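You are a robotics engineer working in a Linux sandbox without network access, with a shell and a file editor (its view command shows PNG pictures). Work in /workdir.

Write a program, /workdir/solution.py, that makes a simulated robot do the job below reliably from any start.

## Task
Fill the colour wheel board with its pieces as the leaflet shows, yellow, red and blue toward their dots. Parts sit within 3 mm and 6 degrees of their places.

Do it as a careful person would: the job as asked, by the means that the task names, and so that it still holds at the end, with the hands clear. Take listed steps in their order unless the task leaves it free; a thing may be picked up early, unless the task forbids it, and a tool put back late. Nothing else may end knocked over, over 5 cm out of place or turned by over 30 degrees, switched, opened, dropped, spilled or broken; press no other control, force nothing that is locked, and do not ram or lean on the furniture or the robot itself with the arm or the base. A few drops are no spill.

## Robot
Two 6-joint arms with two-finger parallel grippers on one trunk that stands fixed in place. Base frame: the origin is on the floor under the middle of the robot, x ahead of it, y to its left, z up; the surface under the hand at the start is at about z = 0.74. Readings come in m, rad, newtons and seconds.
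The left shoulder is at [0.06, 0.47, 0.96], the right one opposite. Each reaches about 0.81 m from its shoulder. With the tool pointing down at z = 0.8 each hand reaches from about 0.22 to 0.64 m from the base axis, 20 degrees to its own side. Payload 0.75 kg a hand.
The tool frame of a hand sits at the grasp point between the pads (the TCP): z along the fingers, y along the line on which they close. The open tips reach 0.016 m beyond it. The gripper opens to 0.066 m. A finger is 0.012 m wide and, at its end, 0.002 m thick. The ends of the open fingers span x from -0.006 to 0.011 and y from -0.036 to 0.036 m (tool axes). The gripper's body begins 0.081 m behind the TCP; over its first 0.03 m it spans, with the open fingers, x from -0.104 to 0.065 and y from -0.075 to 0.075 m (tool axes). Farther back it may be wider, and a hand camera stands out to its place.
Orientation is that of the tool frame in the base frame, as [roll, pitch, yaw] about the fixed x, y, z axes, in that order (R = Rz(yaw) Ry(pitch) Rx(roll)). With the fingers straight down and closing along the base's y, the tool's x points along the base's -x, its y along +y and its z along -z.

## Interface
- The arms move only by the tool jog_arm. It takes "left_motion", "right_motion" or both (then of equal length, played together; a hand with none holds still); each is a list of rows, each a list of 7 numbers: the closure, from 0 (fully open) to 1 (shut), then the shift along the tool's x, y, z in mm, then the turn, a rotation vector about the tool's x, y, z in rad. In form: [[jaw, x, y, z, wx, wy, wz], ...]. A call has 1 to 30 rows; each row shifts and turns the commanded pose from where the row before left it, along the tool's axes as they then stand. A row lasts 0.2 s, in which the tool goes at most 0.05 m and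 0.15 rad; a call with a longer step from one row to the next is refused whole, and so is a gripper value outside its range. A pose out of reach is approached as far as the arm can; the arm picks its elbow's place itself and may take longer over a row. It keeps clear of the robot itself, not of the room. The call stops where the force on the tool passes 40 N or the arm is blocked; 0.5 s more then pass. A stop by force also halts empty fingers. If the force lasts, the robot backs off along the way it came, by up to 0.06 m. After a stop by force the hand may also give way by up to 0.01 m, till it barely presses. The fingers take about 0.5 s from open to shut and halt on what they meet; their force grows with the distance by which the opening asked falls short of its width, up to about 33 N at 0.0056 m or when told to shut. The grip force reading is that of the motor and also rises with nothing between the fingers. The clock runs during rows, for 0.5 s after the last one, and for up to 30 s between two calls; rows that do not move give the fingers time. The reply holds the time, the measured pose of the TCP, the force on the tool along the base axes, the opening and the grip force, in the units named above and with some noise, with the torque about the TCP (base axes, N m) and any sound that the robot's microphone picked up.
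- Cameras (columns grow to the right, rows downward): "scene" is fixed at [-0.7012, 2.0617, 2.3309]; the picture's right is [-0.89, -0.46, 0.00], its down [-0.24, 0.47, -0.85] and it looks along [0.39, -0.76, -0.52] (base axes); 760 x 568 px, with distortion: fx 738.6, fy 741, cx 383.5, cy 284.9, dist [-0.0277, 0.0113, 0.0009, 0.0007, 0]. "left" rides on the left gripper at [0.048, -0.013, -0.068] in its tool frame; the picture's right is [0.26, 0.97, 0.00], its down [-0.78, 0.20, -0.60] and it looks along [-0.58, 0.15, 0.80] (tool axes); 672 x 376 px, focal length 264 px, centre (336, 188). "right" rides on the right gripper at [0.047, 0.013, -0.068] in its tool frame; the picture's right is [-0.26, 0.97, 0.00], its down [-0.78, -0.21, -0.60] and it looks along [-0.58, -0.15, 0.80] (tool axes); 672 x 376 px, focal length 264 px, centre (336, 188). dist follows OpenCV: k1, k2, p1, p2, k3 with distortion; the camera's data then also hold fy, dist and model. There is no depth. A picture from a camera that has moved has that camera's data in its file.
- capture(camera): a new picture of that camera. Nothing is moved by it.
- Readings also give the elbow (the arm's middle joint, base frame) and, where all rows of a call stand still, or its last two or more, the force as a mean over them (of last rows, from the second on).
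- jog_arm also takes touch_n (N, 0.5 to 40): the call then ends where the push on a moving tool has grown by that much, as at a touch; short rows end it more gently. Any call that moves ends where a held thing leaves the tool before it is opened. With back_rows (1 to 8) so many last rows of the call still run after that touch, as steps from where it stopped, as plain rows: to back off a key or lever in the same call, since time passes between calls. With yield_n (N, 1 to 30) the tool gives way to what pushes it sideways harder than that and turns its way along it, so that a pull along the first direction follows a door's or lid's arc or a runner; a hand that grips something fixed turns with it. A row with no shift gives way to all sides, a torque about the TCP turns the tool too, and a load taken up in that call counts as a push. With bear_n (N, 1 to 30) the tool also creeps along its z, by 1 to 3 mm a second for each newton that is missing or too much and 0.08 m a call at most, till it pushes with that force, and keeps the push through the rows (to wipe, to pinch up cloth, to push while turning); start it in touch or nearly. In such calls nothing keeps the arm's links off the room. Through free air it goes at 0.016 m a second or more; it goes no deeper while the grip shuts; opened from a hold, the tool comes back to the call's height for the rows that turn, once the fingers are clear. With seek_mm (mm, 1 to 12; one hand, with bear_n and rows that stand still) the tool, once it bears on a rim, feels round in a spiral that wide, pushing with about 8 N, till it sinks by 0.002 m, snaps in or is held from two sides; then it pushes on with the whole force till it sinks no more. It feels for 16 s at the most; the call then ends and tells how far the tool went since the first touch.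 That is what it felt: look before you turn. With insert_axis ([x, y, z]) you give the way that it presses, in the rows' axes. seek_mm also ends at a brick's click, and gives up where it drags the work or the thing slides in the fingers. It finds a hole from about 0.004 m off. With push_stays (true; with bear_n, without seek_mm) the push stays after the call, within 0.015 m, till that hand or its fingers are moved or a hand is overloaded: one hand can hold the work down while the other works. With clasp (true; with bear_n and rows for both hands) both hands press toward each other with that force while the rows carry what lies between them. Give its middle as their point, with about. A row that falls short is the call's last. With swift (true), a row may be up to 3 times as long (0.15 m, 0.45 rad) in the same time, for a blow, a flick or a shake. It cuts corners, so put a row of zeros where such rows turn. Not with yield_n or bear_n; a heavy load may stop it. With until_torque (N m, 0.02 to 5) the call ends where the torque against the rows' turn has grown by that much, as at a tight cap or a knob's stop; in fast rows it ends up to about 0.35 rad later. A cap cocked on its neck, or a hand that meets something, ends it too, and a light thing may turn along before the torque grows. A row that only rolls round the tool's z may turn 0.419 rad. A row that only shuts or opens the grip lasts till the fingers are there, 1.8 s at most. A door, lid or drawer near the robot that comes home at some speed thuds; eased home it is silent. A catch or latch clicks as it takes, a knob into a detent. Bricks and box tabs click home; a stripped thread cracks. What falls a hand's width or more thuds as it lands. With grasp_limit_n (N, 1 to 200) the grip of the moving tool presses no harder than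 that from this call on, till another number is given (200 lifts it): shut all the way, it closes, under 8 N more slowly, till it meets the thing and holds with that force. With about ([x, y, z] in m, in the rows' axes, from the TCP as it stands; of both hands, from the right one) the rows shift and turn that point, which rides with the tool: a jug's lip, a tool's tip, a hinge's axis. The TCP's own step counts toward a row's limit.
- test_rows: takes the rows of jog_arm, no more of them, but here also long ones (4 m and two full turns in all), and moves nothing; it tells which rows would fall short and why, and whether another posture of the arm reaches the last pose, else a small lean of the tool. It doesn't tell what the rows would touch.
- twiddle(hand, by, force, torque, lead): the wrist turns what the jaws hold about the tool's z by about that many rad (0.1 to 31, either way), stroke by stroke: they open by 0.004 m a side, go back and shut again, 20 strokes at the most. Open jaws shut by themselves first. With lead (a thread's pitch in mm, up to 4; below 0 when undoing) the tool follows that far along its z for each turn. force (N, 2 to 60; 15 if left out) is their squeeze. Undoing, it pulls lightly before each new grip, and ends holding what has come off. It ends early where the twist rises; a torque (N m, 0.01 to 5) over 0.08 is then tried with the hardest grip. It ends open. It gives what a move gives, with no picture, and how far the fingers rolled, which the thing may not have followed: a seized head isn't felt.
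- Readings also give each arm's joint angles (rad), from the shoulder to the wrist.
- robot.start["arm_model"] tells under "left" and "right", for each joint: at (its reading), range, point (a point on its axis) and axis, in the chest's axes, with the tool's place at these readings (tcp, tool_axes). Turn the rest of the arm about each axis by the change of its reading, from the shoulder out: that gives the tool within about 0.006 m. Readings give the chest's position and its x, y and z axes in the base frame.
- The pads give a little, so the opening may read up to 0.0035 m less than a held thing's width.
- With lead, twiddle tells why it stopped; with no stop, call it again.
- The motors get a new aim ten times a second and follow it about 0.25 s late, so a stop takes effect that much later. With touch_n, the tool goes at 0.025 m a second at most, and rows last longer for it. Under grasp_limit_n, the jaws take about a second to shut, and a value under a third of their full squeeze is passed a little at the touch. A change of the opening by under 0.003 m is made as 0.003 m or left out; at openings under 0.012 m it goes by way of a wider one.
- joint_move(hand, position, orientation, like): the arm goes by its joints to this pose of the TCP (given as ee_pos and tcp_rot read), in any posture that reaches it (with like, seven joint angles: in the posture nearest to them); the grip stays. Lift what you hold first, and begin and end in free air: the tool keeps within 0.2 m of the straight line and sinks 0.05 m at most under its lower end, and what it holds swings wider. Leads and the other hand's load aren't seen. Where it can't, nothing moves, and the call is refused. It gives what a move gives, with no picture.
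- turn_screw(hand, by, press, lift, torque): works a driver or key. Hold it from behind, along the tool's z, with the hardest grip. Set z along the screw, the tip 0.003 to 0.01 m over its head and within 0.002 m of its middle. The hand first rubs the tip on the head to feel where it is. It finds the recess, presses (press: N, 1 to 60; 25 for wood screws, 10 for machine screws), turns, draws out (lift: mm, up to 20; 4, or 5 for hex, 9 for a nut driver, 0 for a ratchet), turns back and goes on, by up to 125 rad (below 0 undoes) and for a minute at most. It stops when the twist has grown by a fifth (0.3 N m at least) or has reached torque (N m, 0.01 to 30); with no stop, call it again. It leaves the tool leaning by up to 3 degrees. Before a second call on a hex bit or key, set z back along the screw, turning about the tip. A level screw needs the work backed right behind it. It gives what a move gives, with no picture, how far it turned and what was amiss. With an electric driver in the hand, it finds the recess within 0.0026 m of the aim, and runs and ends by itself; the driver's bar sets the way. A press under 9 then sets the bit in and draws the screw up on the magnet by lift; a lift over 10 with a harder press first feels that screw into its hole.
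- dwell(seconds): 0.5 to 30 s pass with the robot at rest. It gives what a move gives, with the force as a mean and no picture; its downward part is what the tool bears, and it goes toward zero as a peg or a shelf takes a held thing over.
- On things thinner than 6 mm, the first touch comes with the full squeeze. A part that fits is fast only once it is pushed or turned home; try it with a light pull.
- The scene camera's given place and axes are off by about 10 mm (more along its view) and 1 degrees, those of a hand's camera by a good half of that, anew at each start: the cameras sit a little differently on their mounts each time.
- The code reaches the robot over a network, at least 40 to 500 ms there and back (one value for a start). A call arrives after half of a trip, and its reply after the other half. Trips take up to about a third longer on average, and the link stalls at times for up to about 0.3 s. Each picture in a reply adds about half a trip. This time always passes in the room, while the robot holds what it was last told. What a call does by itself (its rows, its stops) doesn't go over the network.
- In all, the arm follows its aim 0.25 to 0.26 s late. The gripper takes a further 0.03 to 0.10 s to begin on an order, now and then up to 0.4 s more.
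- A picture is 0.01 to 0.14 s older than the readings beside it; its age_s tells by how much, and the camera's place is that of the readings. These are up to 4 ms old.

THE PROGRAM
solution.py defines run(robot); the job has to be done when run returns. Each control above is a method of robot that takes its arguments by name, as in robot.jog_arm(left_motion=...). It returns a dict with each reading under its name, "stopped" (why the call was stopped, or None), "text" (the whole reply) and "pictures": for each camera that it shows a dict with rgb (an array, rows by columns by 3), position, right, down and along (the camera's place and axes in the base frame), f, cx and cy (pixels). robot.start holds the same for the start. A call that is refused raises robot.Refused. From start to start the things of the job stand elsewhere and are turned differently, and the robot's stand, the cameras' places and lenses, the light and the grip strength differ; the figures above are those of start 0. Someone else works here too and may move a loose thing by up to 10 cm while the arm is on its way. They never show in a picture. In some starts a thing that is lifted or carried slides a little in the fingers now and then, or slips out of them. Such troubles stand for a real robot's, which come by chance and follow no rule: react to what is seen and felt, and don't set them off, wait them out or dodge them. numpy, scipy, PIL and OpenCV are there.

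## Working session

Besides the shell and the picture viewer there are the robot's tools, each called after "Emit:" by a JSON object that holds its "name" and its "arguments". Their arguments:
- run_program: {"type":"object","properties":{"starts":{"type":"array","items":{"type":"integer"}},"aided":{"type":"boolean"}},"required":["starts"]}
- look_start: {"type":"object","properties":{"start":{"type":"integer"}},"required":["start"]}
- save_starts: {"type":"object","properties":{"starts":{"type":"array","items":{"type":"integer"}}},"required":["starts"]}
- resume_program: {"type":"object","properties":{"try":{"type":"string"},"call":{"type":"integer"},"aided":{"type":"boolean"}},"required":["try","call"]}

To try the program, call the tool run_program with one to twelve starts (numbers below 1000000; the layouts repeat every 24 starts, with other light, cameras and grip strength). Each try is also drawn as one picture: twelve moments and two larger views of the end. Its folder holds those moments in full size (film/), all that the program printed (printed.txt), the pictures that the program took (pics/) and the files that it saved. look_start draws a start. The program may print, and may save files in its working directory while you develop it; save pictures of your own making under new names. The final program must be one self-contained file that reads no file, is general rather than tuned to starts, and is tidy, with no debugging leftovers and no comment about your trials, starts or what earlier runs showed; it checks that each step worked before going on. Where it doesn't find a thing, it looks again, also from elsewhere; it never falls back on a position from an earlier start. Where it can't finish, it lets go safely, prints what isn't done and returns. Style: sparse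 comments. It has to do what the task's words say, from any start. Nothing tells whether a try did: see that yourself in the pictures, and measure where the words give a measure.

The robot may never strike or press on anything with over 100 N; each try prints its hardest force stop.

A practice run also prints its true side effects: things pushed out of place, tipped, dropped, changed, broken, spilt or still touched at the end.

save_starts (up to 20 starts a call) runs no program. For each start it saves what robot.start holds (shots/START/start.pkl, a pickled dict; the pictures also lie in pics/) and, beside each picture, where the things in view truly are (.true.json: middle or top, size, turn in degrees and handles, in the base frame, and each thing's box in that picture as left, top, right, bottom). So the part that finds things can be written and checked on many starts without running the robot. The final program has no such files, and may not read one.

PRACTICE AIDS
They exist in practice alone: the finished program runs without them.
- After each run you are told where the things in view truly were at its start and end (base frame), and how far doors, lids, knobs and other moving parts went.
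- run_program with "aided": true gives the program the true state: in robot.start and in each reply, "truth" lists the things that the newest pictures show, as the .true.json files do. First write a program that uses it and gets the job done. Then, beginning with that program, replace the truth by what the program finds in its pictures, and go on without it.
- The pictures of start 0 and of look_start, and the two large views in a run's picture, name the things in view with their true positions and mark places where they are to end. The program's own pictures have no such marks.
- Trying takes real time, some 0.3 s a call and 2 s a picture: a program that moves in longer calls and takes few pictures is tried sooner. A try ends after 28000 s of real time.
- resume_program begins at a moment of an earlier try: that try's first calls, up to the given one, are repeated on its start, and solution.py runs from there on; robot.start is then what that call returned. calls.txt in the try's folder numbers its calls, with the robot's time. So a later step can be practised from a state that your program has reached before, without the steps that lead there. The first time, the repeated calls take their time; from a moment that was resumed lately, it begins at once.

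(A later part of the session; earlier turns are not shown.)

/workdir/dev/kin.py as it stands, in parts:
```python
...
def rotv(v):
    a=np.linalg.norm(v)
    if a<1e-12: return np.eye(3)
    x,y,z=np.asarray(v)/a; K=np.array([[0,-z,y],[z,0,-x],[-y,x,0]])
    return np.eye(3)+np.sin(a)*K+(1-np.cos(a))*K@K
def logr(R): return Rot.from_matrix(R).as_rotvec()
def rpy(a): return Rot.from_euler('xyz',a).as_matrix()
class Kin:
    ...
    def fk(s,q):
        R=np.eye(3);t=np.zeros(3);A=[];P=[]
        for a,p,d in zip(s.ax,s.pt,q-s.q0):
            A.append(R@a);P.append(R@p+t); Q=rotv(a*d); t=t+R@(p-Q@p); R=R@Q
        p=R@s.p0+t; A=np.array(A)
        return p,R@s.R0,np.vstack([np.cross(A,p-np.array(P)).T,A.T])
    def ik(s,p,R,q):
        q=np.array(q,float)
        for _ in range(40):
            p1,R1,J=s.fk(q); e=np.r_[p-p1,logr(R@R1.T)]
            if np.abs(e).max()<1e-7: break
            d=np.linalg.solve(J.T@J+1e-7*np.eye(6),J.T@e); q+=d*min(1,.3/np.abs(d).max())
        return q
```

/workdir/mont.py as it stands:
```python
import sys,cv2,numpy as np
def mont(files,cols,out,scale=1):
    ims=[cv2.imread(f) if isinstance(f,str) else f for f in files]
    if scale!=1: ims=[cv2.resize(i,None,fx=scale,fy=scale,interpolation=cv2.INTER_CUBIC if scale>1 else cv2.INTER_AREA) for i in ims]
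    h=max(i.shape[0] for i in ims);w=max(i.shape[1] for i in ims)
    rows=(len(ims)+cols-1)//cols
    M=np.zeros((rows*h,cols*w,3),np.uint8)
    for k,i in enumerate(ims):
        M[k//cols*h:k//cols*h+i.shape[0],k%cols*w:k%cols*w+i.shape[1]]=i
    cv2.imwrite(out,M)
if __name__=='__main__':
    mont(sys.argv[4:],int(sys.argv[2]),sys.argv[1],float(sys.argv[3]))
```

```bash
cd /workdir; cat > dev/vis0.py <<'E'
import numpy as np, cv2
from kin import *
def frame(R,p):
    T=np.eye(4);T[:3,:3]=R;T[:3,3]=p;return T
def inv(T): return frame(T[:3,:3].T,-T[:3,:3].T@T[:3,3])
def apply(T,P): return P@T[:3,:3].T+T[:3,3]
def twist(x): return frame(rotv(x[3:]),x[:3])
class View:
    def __init__(s,pic):
        s.rgb=pic['rgb']; s.f=pic['f']; s.c=np.array([pic['cx']-.5,pic['cy']-.5])
        s.T=frame(Rot.from_matrix(np.stack([pic['right'],pic['down'],pic['along']],1)).as_matrix(),pic['position'])
        s.im=cv2.GaussianBlur(s.rgb.astype(np.float32),(0,0),.6)
        s.h,s.w=s.im.shape[:2]
        s.lum=np.log(s.im[...,0]*.5+s.im[...,1]*.5+60)
        s.warm=(s.im[...,0]-s.im[...,2])/(s.im.sum(2)/3+40)
    def px(s,X): return X[...,:2]/np.maximum(X[...,2:],1e-3)*s.f+s.c
    def at(s,im,uv):
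        uv=np.asarray(uv,np.float32)
        return cv2.remap(im,uv[...,0],uv[...,1],cv2.INTER_LINEAR,borderMode=cv2.BORDER_REPLICATE)
    def inside(s,uv,m=2): return (uv[...,0]>m)&(uv[...,0]<s.w-1-m)&(uv[...,1]>m)&(uv[...,1]<s.h-1-m)
    def normals(s,T,P,D,N):
        X=apply(T,P); uv=s.px(X); t=s.px(X+1e-4*D@T[:3,:3].T)-uv
        n=np.c_[t[:,1],-t[:,0]]/(np.linalg.norm(t,axis=1)[:,None]+1e-12)
        n*=np.sign(((s.px(X+1e-4*N@T[:3,:3].T)-uv)*n).sum(1))[:,None]
        return X,uv,n
G=dict(Ro=.12955,r2=.113,r1=.08055,w=.0017,Rh=.074)
def board_edges(g):
    P=[];N=[];K=[]
    for a in np.radians(np.arange(0,360,2)+1):
        u=np.array([np.cos(a),np.sin(a)]); P.append(g['Ro']*u);N.append(u);K.append(0)
    for k in range(12):
        c=np.radians(30*k)
        for d in np.radians(np.linspace(-12,12,13)):
            u=np.array([np.cos(c+d),np.sin(c+d)])
            P.append(g['r2']*u);N.append(-u);K.append(1)
            P.append(g['r1']*u);N.append(u);K.append(2)
        for s in(-1,1):
            a=c+s*np.radians(15);u=np.array([np.cos(a),np.sin(a)]);n=-s*np.array([-u[1],u[0]])
            for r in np.linspace(.084,.108,8):
                P.append(r*u+g['w']*n);N.append(n);K.append(3)
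    for k in range(6):
        a=np.radians(60*k+30);u=np.array([np.cos(a),np.sin(a)]);t=np.array([-u[1],u[0]])
        for s in np.linspace(-.032,.032,20):
            P.append(u*g['Rh']*np.cos(np.pi/6)+t*s);N.append(-u);K.append(4)
    z=lambda A:np.c_[np.array(A),np.zeros(len(A))]
    P,N=z(P),z(N)
    return P,np.cross([0,0,1],N),N,np.array(K)
BE=board_edges(G)
def gn(v,T,P,n,m,w,scale,prior=None):
    for _ in range(4):
        X=apply(T,P); r=((v.px(X)-m)*n).sum(1)
        g=np.c_[n,-(n*X[:,:2]).sum(1)/X[:,2]]*v.f/X[:,2:]@T[:3,:3]
        J=np.c_[g,np.cross(P,g)]; W=w/(1+(r/scale)**2)**2
        H=J.T@(J*W[:,None]); b=J.T@(W*r)
        if prior is not None:
            T0,sig=prior; D=inv(T0)@T; e=np.r_[D[:3,3],logr(D[:3,:3])]
            H=H+np.diag(1/sig**2); b=b+e/sig**2
        T=T@twist(-np.linalg.solve(H,b))
    return T,r,H
def board_match(v,T,rng,free):
    P,D,N,K=BE; X,uv,n=v.normals(T,P,D,N)
    ok=v.inside(uv,3)&(X[:,2]>.02); ok&=v.at(free,uv[None])[0]>.9
    eye=inv(T)[:3,3]; ok&=(K>0)|(((eye-P)*N).sum(1)<0)
    s=np.arange(-rng-1,rng+1.1,.5); q=uv[ok,None]+s[None,:,None]*n[ok,None]
    a=np.where((K[ok]==0)[:,None],v.at(v.warm,q),v.at(v.lum,q))
    d=a[:,:-2]-a[:,2:]; s=s[1:-1]
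    j=np.clip((np.minimum(d,.12+.3*d)*(1-.4*(s/rng)**2)).argmax(1),1,len(s)-2); i=np.arange(len(j))
    l,c,r=d[i,j-1],d[i,j],d[i,j+1]
    off=s[j]+.5*np.clip(.5*(l-r)/np.minimum(l-2*c+r,-1e-6),-1,1)
    return np.flatnonzero(ok),n[ok],uv[ok]+off[:,None]*n[ok],np.clip((c-.01)/.05,0,1)
def board_refine(v,T,free,rngs=(6,4,3,2,2)):
    T0=T
    for rng in rngs:
        i,n,m,w=board_match(v,T,rng,free)
        T,r,H=gn(v,T,BE[0][i],n,m,w,rng/2.5,(T0,np.array([.02]*3+[.05]*3)))
    return T,(w*np.exp(-(r/.8)**2)).sum()/max(len(i),150)
def board_search(v,T,free,span=(.02,.02,.012),top=6):
    P,D,N,K=BE; X,uv,n=v.normals(T,P,D,N)
    ok=v.inside(uv,-20)&(X[:,2]>.02)&(K>0); ok[::2]=False
    gx=cv2.Sobel(v.lum,-1,1,0)/8; gy=cv2.Sobel(v.lum,-1,0,1)/8; mag=np.hypot(gx,gy)+1e-6
    A=np.arange(16)*np.pi/8; M=[]
    for a in A:
        r=np.clip(-(gx*np.cos(a)+gy*np.sin(a))/mag,0,1)**4*np.clip(mag/.05,0,1)
        r=cv2.GaussianBlur(cv2.dilate(r.astype(np.float32),np.ones((5,5))),(0,0),1.5); M.append(np.pad((r-r[free>.5].mean())*free,1))
    M=np.array(M); b=np.round(np.arctan2(n[ok,1],n[ok,0])/(np.pi/8)).astype(int)%16
    g=np.stack(np.meshgrid(*[np.arange(-s,s+1e-6,d) for s,d in zip(span,(.002,.002,.003))]),-1).reshape(-1,3)
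    q=np.round(v.px(X[ok][None].astype(np.float32)+(g@T[:3,:3].T)[:,None].astype(np.float32))).astype(int)+1
    sc=M[b[None],np.clip(q[...,1],0,v.h+1),np.clip(q[...,0],0,v.w+1)].sum(1)
    out=[]
    for _ in range(top):
        k=sc.argmax(); out.append(board_refine(v,T@frame(np.eye(3),g[k]),free)); sc[np.linalg.norm(g-g[k],axis=1)<.007]=-1e9
    return max(out,key=lambda o:o[1])
def free_mask(v):
    dark=(v.im.max(2)<95).astype(np.uint8); dark=cv2.morphologyEx(dark,cv2.MORPH_OPEN,np.ones((13,13)))
    return 1-cv2.dilate(dark,np.ones((9,9))).astype(np.float32)
def draw(v,uvs,sc=2):
    im=cv2.resize(v.rgb[...,::-1],None,fx=sc,fy=sc,interpolation=cv2.INTER_CUBIC)
    for u in uvs:
        if abs(u).max()<2000: cv2.circle(im,tuple(np.int32(((u+.5)*sc-.5)*16)),14,(255,0,0),-1,cv2.LINE_AA,4)
    return im
E
cat > dev/b1.py <<'E'
import sys;sys.path.insert(0,'dev');sys.path.insert(0,'.')
from vis0 import *; import pickle,time
from mont import mont
np.set_printoptions(suppress=True,linewidth=200,precision=4)
L=pickle.load(open('runs/005_start0/log.pkl','rb'))
B=frame(Rot.from_euler('xyz',[1.2,-1.8,.9],degrees=True).as_matrix(),[.445,-.099,.763])
out=[];ims=[]
for k,(tag,h,qc,r) in enumerate(L):
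    if not tag.startswith('cap') or 'piece' in tag: continue
    v=View(r['pictures'][h]); t=time.time()
    Bh=B if h=='right' else frame(np.eye(3),[.44,-.1,.76])
    T,sc=board_search(v,inv(v.T)@Bh,free_mask(v),span=(.02,.02,.012) if h=='right' else (.04,.04,.021))
    W=v.T@T
    print(k,tag,h,W[:3,3]*1000,np.round(Rot.from_matrix(W[:3,:3]).as_euler('xyz',degrees=True),2),round(sc,2),round(time.time()-t,2))
    out.append((k,tag,h,T,sc))
    if 'pose' in tag: ims.append(draw(v,v.px(apply(T,BE[0])),1))
mont(ims,3,'v/a.png')
pickle.dump(out,open('dev/b1.pkl','wb'))
E
python3 dev/b1.py
```

```text
4 cap right [ 444.3254 -100.089   766.3777] [ 1.35 -1.68  0.81] 0.83 0.28
11 capj0_6 right [ 444.7547 -100.3046  766.714 ] [ 1.35 -1.71  0.8 ] 0.82 0.26
18 capj0_0 right [ 444.1599 -100.0376  766.8755] [ 1.31 -1.72  0.81] 0.84 0.24
25 capj0_-6 right [ 443.7878 -100.1413  766.9586] [ 1.33 -1.73  0.81] 0.84 0.21
28 capj0_0 right [ 444.1365 -100.1456  766.8413] [ 1.31 -1.72  0.8 ] 0.82 0.22
35 capj1_6 right [ 443.8689 -100.4385  767.4293] [ 1.39 -1.68  0.79] 0.82 0.22
42 capj1_0 right [ 443.9508 -100.4736  767.5385] [ 1.39 -1.69  0.84] 0.82 0.22
49 capj1_-6 right [ 444.2867 -100.2458  767.0489] [ 1.3  -1.74  0.82] 0.82 0.23
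52 capj1_0 right [ 444.1167 -100.1005  766.8661] [ 1.37 -1.71  0.81] 0.82 0.21
59 capj2_6 right [ 444.0053 -100.0237  767.7063] [ 1.4  -1.67  0.82] 0.83 0.2
66 capj2_0 right [ 444.0663 -100.1669  767.1956] [ 1.37 -1.71  0.83] 0.82 0.19
73 capj2_-6 right [ 444.1016 -100.3504  766.4721] [ 1.32 -1.7   0.82] 0.83 0.21
76 capj2_0 right [444.2993 -99.951  766.8948] [ 1.33 -1.75  0.81] 0.82 0.21
83 capj3_6 right [ 444.479  -100.368   767.1286] [ 1.34 -1.77  0.73] 0.8 0.21
90 capj3_0 right [ 444.0756 -100.0898  766.9809] [ 1.34 -1.75  0.79] 0.83 0.2
97 capj3_-6 right [443.5593 -99.9102 767.1874] [ 1.38 -1.64  0.89] 0.85 0.19
100 capj3_0 right [ 444.3541 -100.003   767.0133] [ 1.31 -1.77  0.82] 0.83 0.2
107 capj4_6 right [444.292  -99.7308 767.338 ] [ 1.41 -1.7   0.82] 0.83 0.2
114 capj4_0 right [ 444.1181 -100.019   766.9946] [ 1.31 -1.71  0.79] 0.83 0.23
121 capj4_-6 right [ 443.9349 -100.6447  766.7239] [ 1.33 -1.7   0.8 ] 0.79 0.25
124 capj4_0 right [ 444.1367 -100.1961  767.1321] [ 1.31 -1.69  0.79] 0.83 0.21
131 capj5_6 right [ 443.8859 -100.0914  767.1441] [ 1.36 -1.67  0.8 ] 0.83 0.23
138 capj5_0 right [ 444.1015 -100.1095  767.0819] [ 1.31 -1.73  0.8 ] 0.82 0.22
145 capj5_-6 right [ 444.492  -100.1736  767.2877] [ 1.35 -1.72  0.8 ] 0.82 0.22
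148 capj5_0 right [ 444.118  -100.2584  767.2249] [ 1.32 -1.77  0.8 ] 0.82 0.21
151 cappose right [449.173  -99.5817 767.8788] [ 1.58 -1.67  0.8 ] 0.86 0.23
154 cappose right [452.7252 -96.8126 767.5774] [ 1.5  -1.71  0.77] 0.84 0.24
157 cappose right [454.1418 -93.6241 766.5795] [ 1.59 -1.5   0.81] 0.85 0.22
160 cappose right [453.154  -89.2288 764.7058] [ 1.53 -1.26  0.88] 0.89 0.23
163 cappose right [449.608  -86.1938 765.079 ] [ 1.34 -1.28  0.87] 0.8 0.21
166 cappose right [454.7838 -92.3025 764.192 ] [ 1.54 -1.33  0.89] 0.86 0.2
170 cappose right [ 444.3929 -100.5532  766.3561] [ 1.42 -1.7   0.84] 0.83 0.25
173 cappose right [439.8113 -97.1744 764.1567] [ 1.25 -1.56  0.9 ] 0.85 0.25
176 cappose right [439.3505 -91.157  763.9996] [ 1.11 -1.38  0.93] 0.84 0.25
179 cappose right [448.8121 -98.211  765.207 ] [ 1.47 -1.71  0.42] 0.84 0.25
182 cappose right [440.398  -98.0122 767.1387] [ 1.34 -1.14  1.35] 0.78 0.21
224 cappose left [ 440.1582 -110.8785  758.7062] [-0.67 -1.5  -1.95] 0.88 0.82
226 cappose left [ 440.6267 -110.7852  758.832 ] [-0.44 -1.59 -1.96] 0.9 0.55
228 cappose left [ 440.9756 -112.7264  759.3592] [-0.8  -1.97 -1.96] 0.9 0.57
230 cappose left [ 439.695  -111.3841  759.5377] [-0.62 -1.73 -2.02] 0.87 0.62
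```

View /workdir/v/a.png

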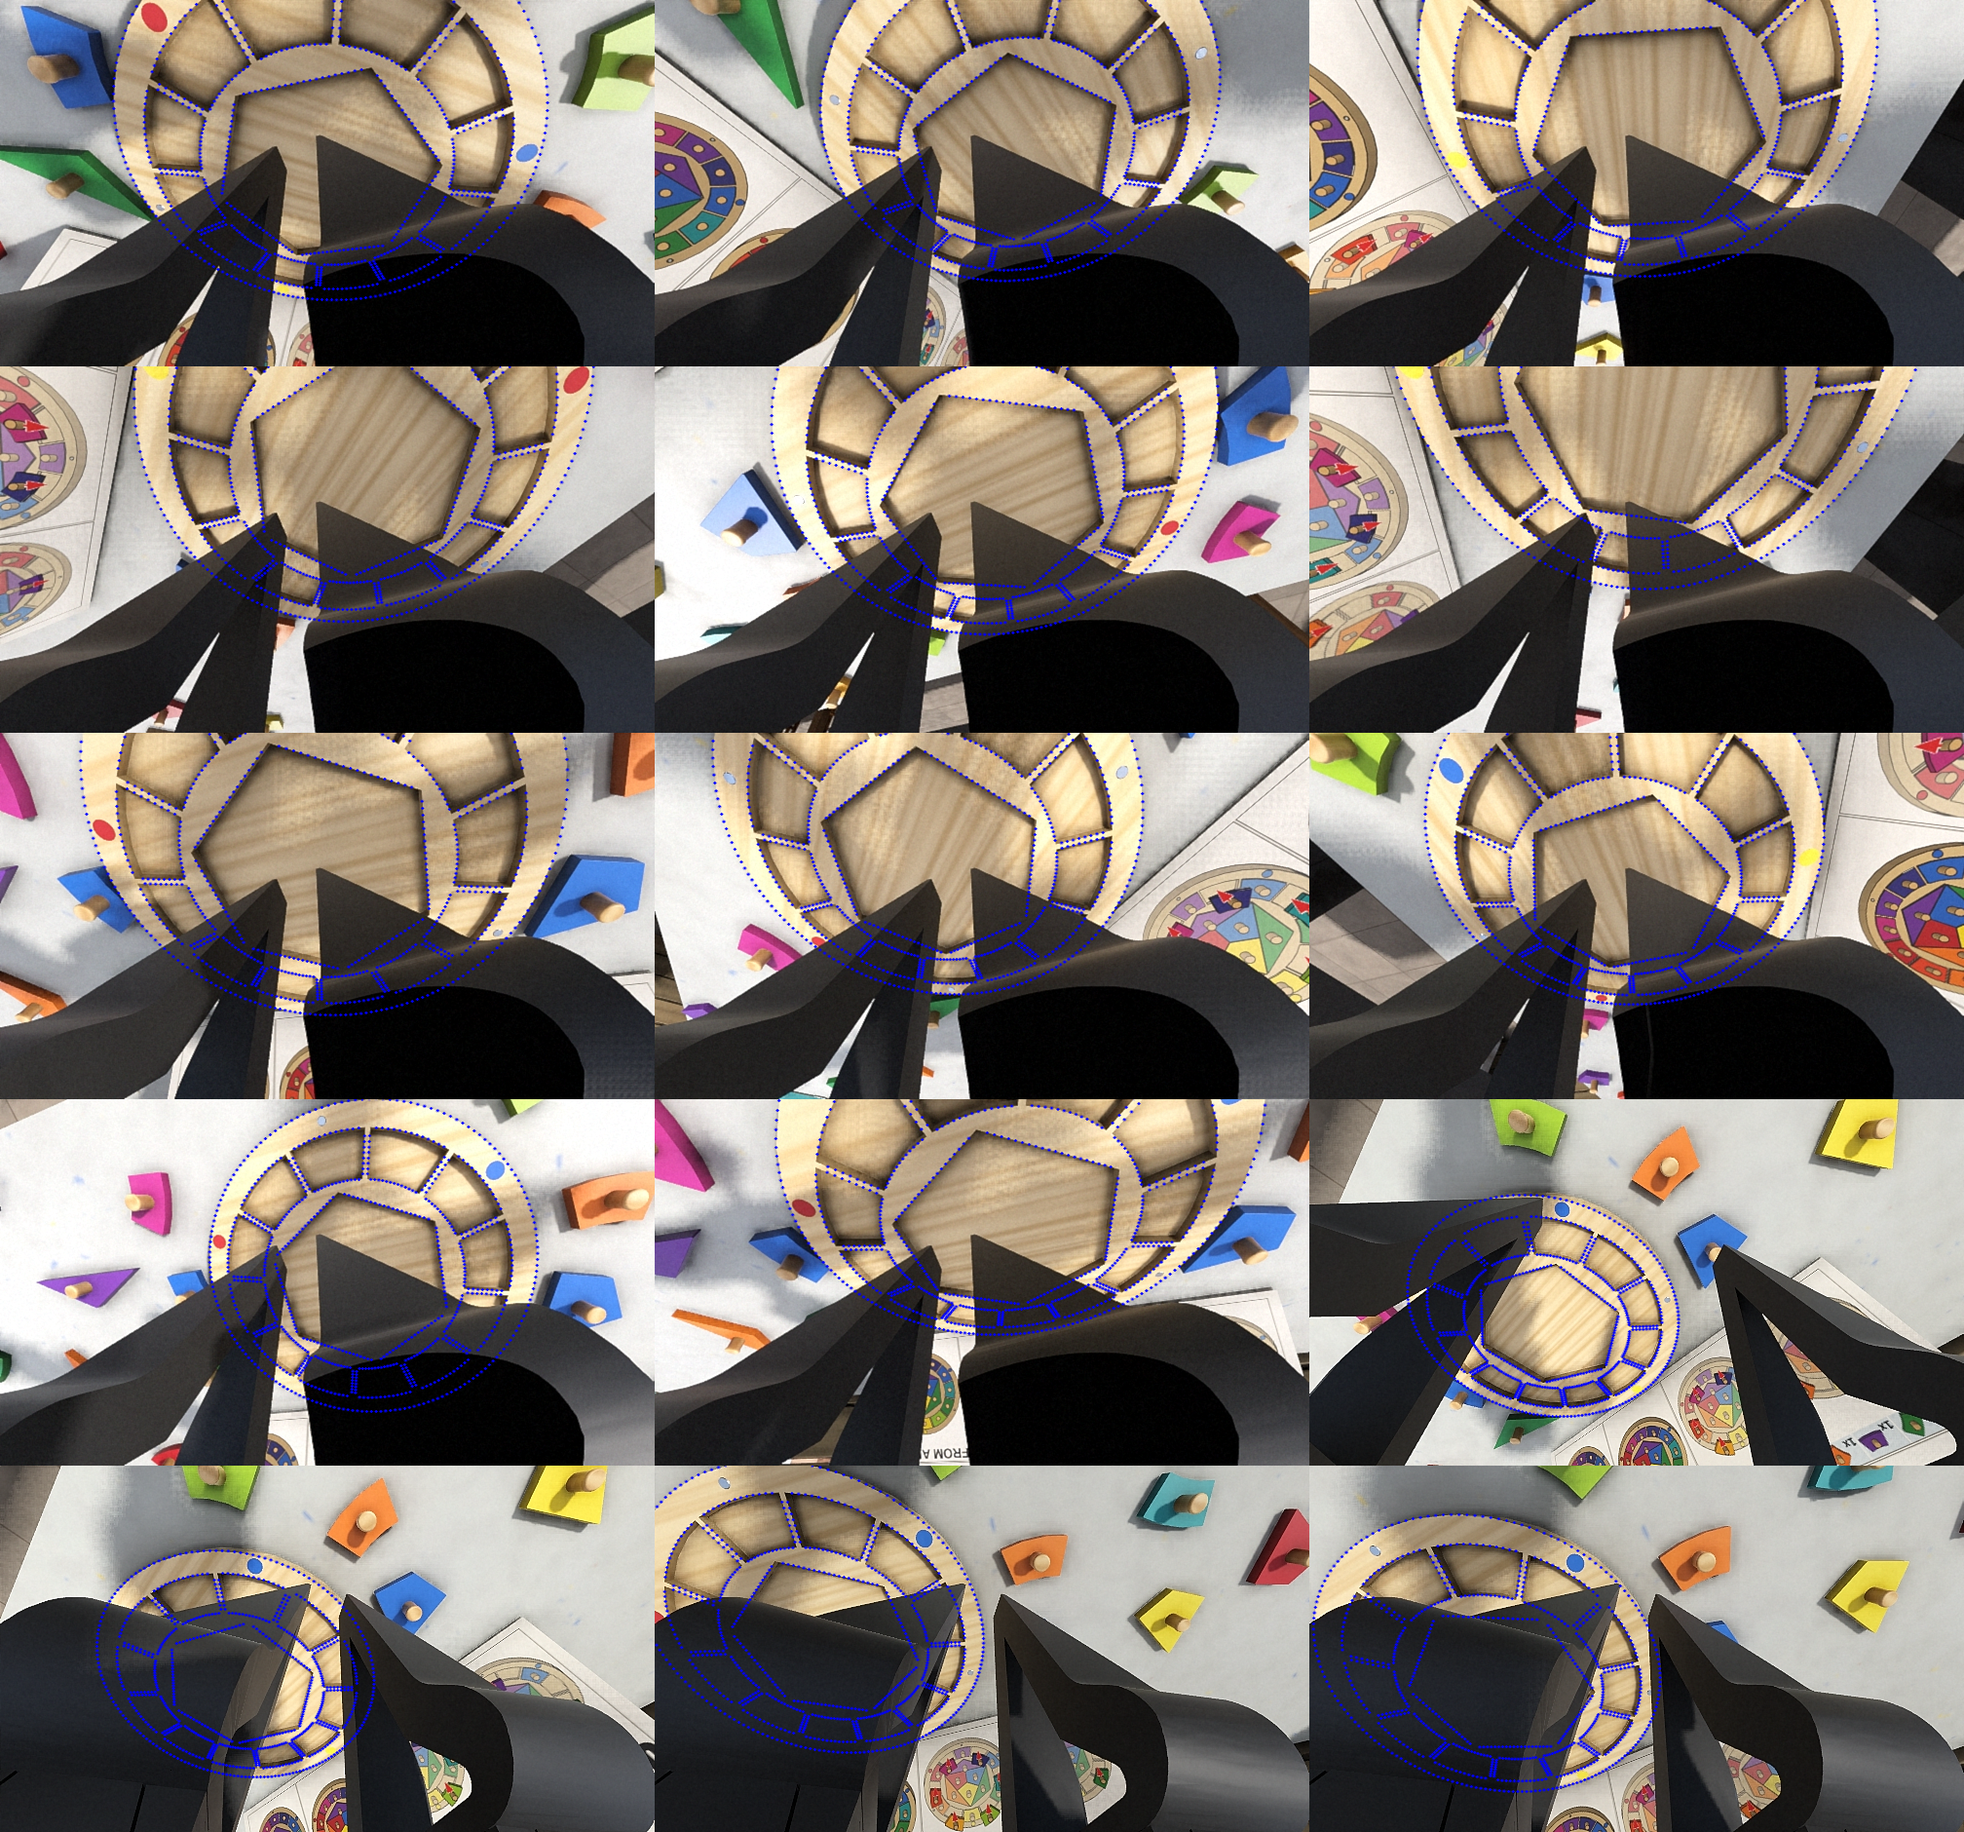

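```bash
cd /workdir; cat > dev/p0.py <<'E'
import sys;sys.path.insert(0,'dev');sys.path.insert(0,'.')
from vis0 import *; import pickle,time
from mont import mont
L=pickle.load(open('runs/005_start0/log.pkl','rb'))
ims=[r['pictures'][h]['rgb'][...,::-1] for tag,h,qc,r in L if tag=='cappiece']
print([k for k,l in enumerate(L) if l[0]=='cappiece'])
mont(ims,3,'v/a.png')
E
python3 dev/p0.py
```

```text
[185, 187, 189, 192, 194, 196, 199, 201, 203, 206, 208, 210, 212, 214, 216, 218, 220, 222]
```

View /workdir/v/a.png

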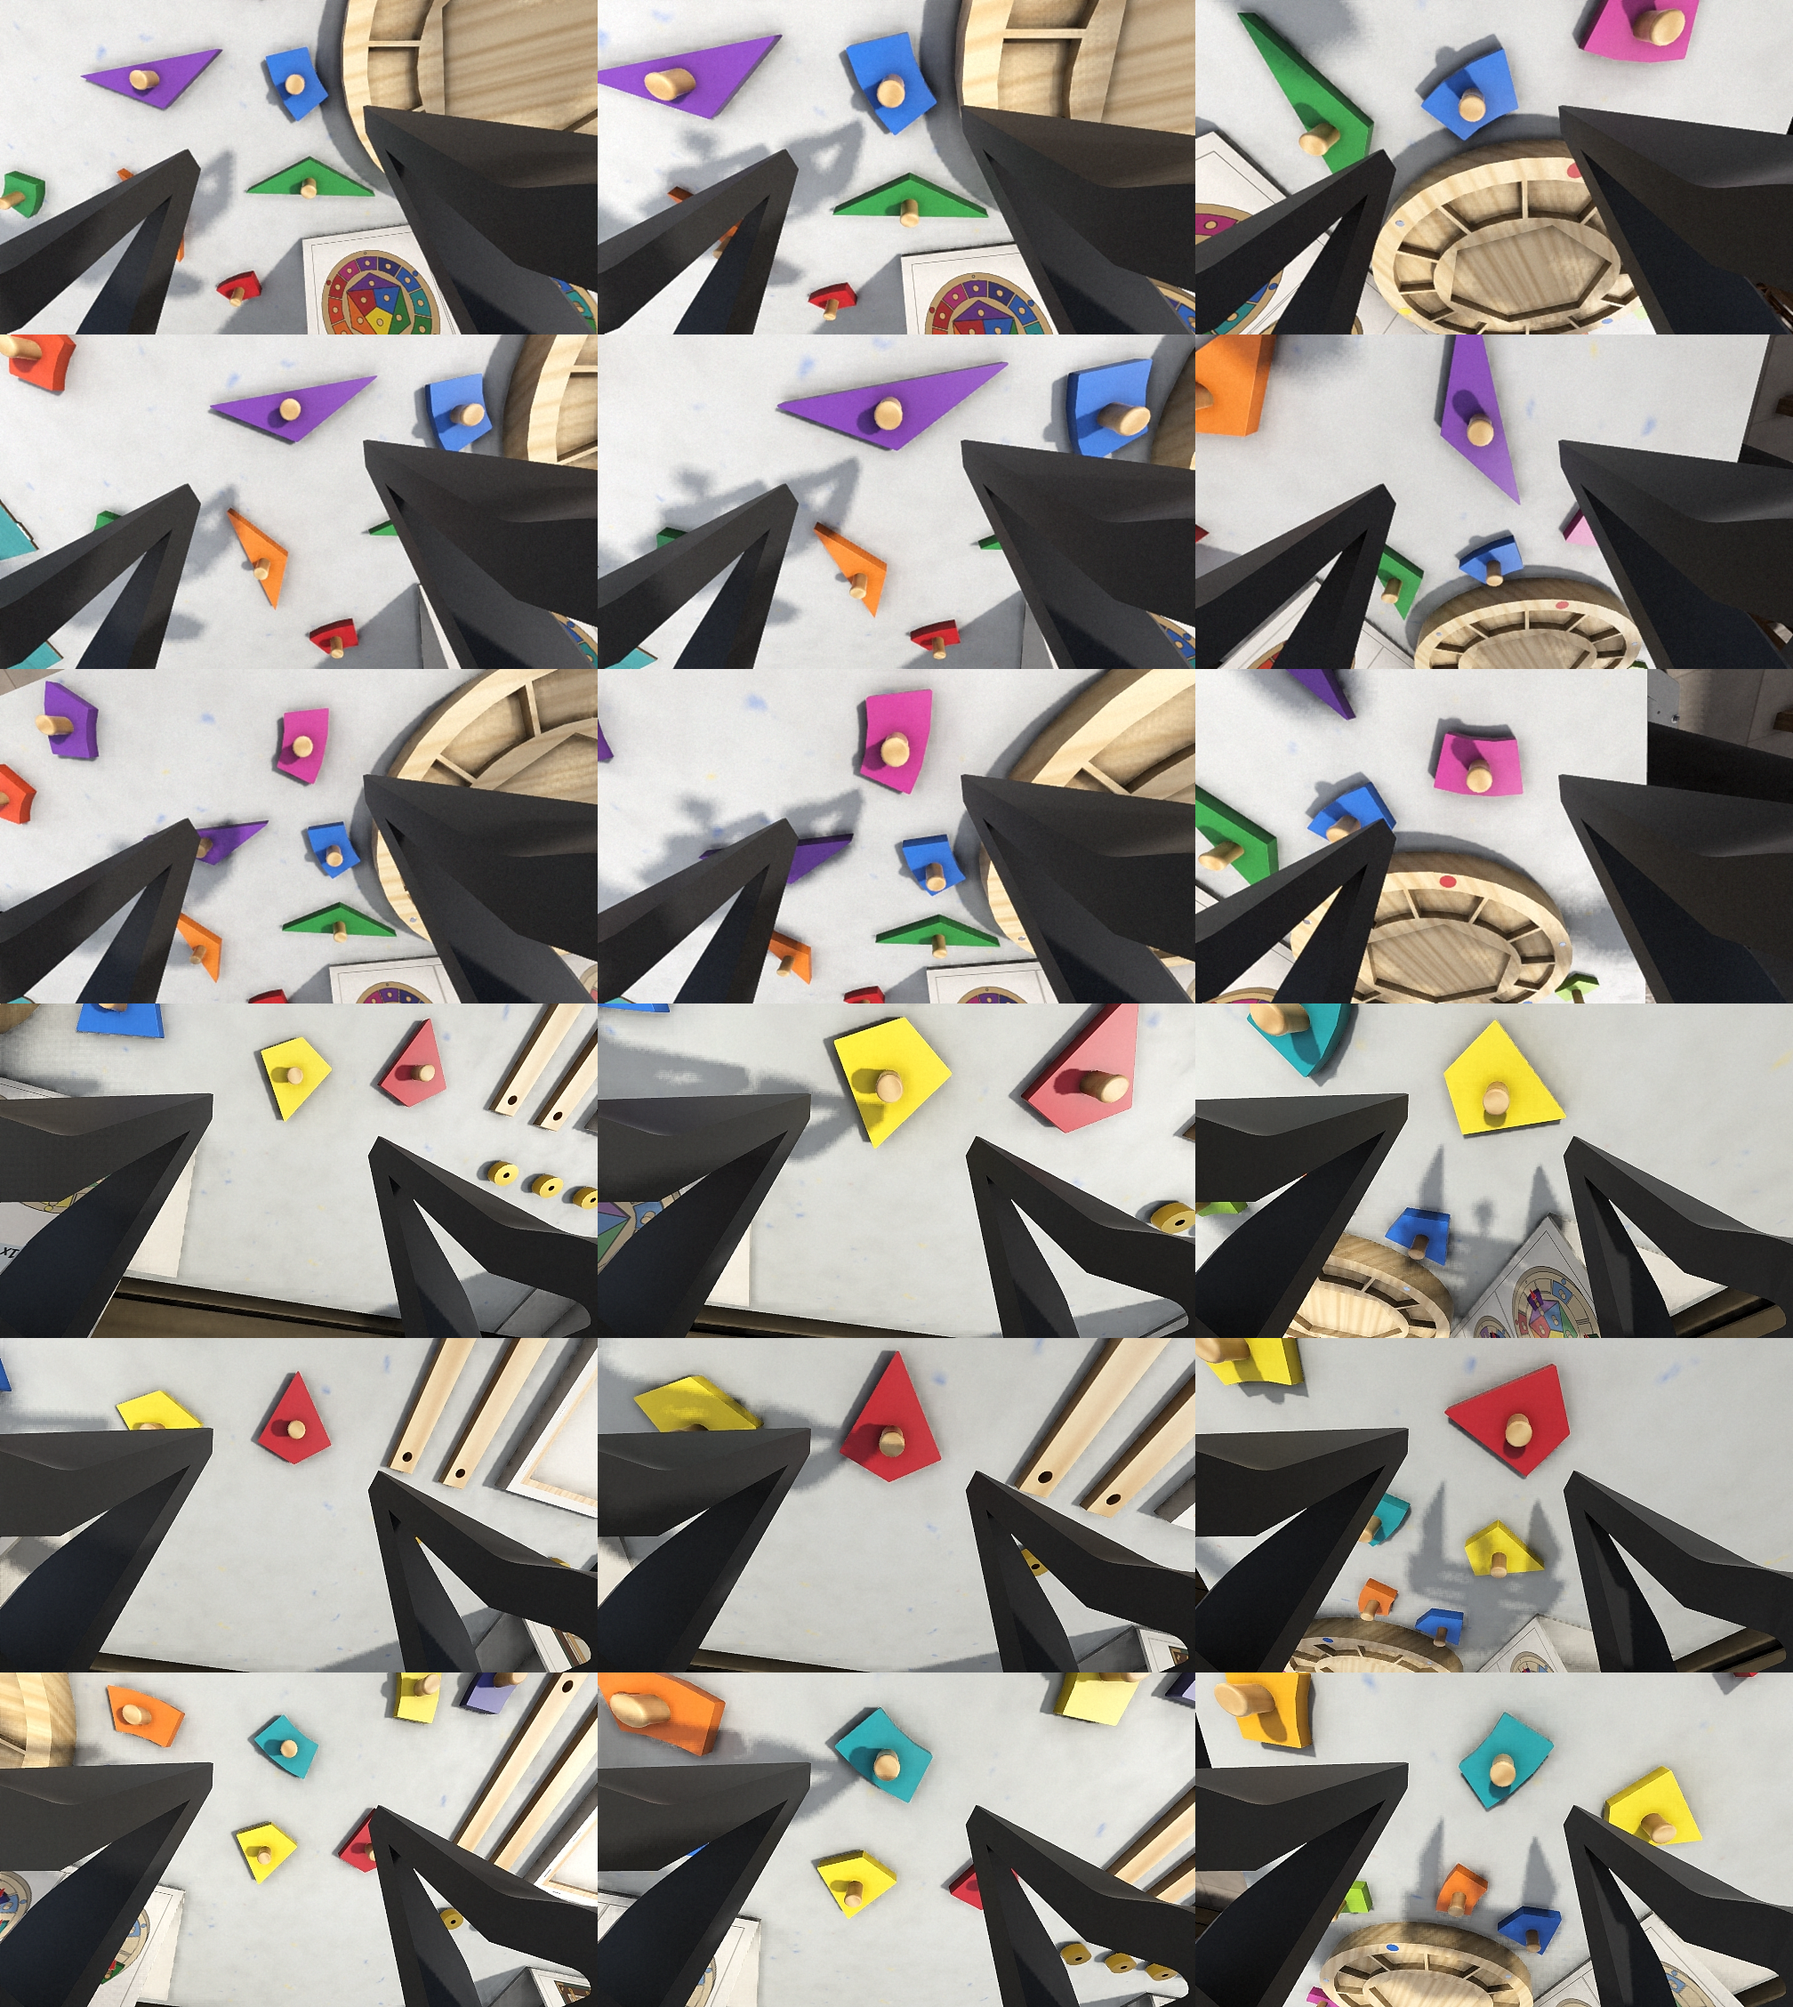

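```bash
cd /workdir; cat > dev/c1.py <<'E'
import sys;sys.path.insert(0,'dev');sys.path.insert(0,'.')
from vis0 import *; import pickle,time
from scipy.optimize import least_squares
np.set_printoptions(suppress=True,linewidth=200,precision=2)
L=pickle.load(open('runs/005_start0/log.pkl','rb')); O=pickle.load(open('dev/b1.pkl','rb'))
h='right';K=Kin(L[0][3],h)
st=L[0][3]; M0=inv(frame(K.R0,K.p0))@View(st['pictures'][h]).T
Ms=[]
for k,(tag,hh,qc,r) in enumerate(L):
    if tag.startswith('cap') and hh==h:
        p=L[k-1][3]; Ms.append(inv(frame(rpy(p[h+'_tcp_rot']),p[h+'_ee_pos']))@View(r['pictures'][h]).T)
Ms=np.array(Ms); print(M0[:3,3]*1000,Ms[:,:3,3].mean(0)*1000,Ms[:,:3,3].std(0)*1000); print(np.round(Ms[:,:3,:3].mean(0),4).tolist())
M0=frame(Rot.from_matrix(Ms[:,:3,:3]).mean().as_matrix(),Ms[:,:3,3].mean(0))
D=[]
for k,tag,hh,T,sc in O:
    if hh!=h: continue
    v=View(L[k][3]['pictures'][h]); A=v.T@inv(M0); D.append((K.ik(A[:3,3],A[:3,:3],L[k][2]),T,k))
def true_tool(x,q):
    p,R,J=K.fk(q); tau=J[2]   # lever of a weight at the tcp
    return frame(*K.fk(q+x[:6]+x[6:12]*tau)[1::-1])
def res(x,pr=True):
    B=frame(np.eye(3),[.445,-.1,.758])@twist(np.r_[x[18:21],0,0,x[21]]); out=[]
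    for q,T,k in D:
        T=T.copy();T[:3,3]*=1+x[22]
        E=inv(B)@true_tool(x,q)@M0@twist(x[12:18])@T
        out.append(np.r_[E[:3,3]/.0003,logr(E[:3,:3])/.002])
    if not pr: return np.array(out)*[.3,.3,.3,.115,.115,.115]
    return np.r_[np.ravel(out),x[:6]/.03,x[6:12]/.03,x[12:15]/.005,x[15:18]/.01,x[20]/.001]
r=least_squares(res,np.zeros(23)); x=r.x
print('off',x[:6]*1000,'flex',x[6:12]*1000,'mount',x[12:18]*1000,'board',x[18:22]*1000,'scale',x[22]*100)
print(np.sqrt(np.diag(np.linalg.inv(r.jac.T@r.jac)))*1000)
print(res(x,False))
pickle.dump((x,M0),open('dev/c1.pkl','wb'))
E
python3 dev/c1.py
```

```text
[ 46.44  12.83 -67.29] [ 46.6   12.76 -67.13] [0.58 0.78 0.31]
[[-0.2554, -0.7763, -0.5764], [0.9668, -0.2049, -0.1524], [0.0003, -0.5962, 0.8028]]
off [ 0.   12.87 -9.92  0.56 34.89 13.47] flex [ -0.    10.19  -7.94 -30.41  16.96  -0.  ] mount [ 8.02 -3.53  8.32  4.98 -0.43 -0.39] board [-4.71  1.07  0.49  0.77] scale -2.3695121665177865
[30.    5.11  5.13  0.52  1.95  9.72 30.    6.19 17.4  19.36 20.37 30.    0.46  0.47  0.73  0.5   5.64  7.61 11.13 11.41  0.94 30.11  2.88]
[[-0.03  0.05 -0.37  0.01  0.03 -0.01]
 [ 0.08 -0.17 -0.23 -0.06 -0.05 -0.03]
 [ 0.01  0.16 -0.1  -0.04 -0.01 -0.01]
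 [ 0.2   0.04  0.07  0.04  0.02 -0.02]
 [ 0.09  0.03 -0.13 -0.03 -0.   -0.02]
 [ 0.   -0.2  -0.06  0.03  0.02 -0.03]
 [ 0.01 -0.28  0.06  0.03  0.01  0.01]
 [ 0.13 -0.08  0.1  -0.05 -0.03 -0.  ]
 [-0.03  0.08 -0.05  0.03  0.   -0.02]
 [-0.06 -0.14 -0.    0.04  0.02 -0.01]
 [-0.05 -0.14 -0.04  0.01 -0.   -0.  ]
 [-0.11 -0.    0.05 -0.01  0.01 -0.  ]
 [ 0.1   0.26  0.03 -0.02 -0.04 -0.01]
 [-0.04 -0.02  0.11 -0.01 -0.03 -0.02]
 [-0.06  0.04 -0.04 -0.01 -0.04 -0.03]
 [-0.25 -0.01  0.09  0.04  0.04 -0.  ]
 [ 0.25  0.1  -0.03 -0.04 -0.06 -0.01]
 [-0.11  0.01  0.03  0.04  0.   -0.  ]
 [-0.07  0.04 -0.09 -0.04 -0.   -0.04]
 [ 0.09 -0.09 -0.06  0.    0.02 -0.02]
 [ 0.06 -0.05 -0.02 -0.04  0.02 -0.03]
 [ 0.02 -0.01 -0.    0.02  0.04 -0.03]
 [ 0.02  0.03 -0.07 -0.04 -0.02 -0.03]
 [ 0.14  0.06  0.17 -0.01 -0.   -0.02]
 [-0.05 -0.08  0.11 -0.03 -0.06 -0.02]
 [-0.1  -0.01  0.18  0.01 -0.03 -0.02]
 [ 0.02  0.14  0.43 -0.01 -0.02 -0.04]
 [ 0.04 -0.14  0.43  0.02 -0.   -0.  ]
 [-0.09  0.04  0.07  0.02  0.04  0.07]
 [ 0.08  0.11  0.3  -0.03 -0.07  0.06]
 [-0.05 -0.07 -0.05 -0.11 -0.    0.09]
 [-0.11 -0.17 -0.18  0.01 -0.06  0.01]
 [-0.09  0.03 -0.33  0.06 -0.03  0.08]
 [ 0.01  0.02 -0.05 -0.01 -0.07  0.12]
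 [-0.03  0.38 -0.2  -0.06  0.04  0.04]
 [-0.01  0.01 -0.09 -0.08  0.03 -0.  ]]
```

```bash
cd /workdir; cat > dev/p1.py <<'E'
import sys;sys.path.insert(0,'dev');sys.path.insert(0,'.')
from vis0 import *; import pickle,time
from mont import mont
np.set_printoptions(suppress=True,linewidth=200,precision=2)
L=pickle.load(open('runs/005_start0/log.pkl','rb')); x,M0=pickle.load(open('dev/c1.pkl','rb'))
h='right';K=Kin(L[0][3],h)
def cam(k):
    v=View(L[k][3]['pictures'][h]); A=v.T@inv(M0); q=K.ik(A[:3,3],A[:3,:3],L[k][2]); tau=K.fk(q)[2][2]
    return v,frame(*K.fk(q+x[:6]+x[6:12]*tau)[1::-1])@M0@twist(x[12:18])
def rect(k,c,z,half=.07,res=.0002):
    v,T=cam(k); g=np.arange(-half,half,res); X,Y=np.meshgrid(c[0]+g,c[1]-g)
    return v.at(v.rgb,v.px(apply(inv(T),np.stack([X,Y,np.full_like(X,z)],-1))))[...,::-1].copy()
ims=[]
for c,ks in [((.428,-.258),(187,189,194)),((.402,-.368),(194,196,187)),((.506,.057),(179,170,163))]:
    for k in ks:
        im=rect(k,c,.748,.064)
        for i in range(20,640,50): im[i,::4]=0; im[::4,i]=0
        ims.append(im)
mont(ims,3,'v/a.png')
E
python3 dev/p1.py
```

```text
(no output)
```

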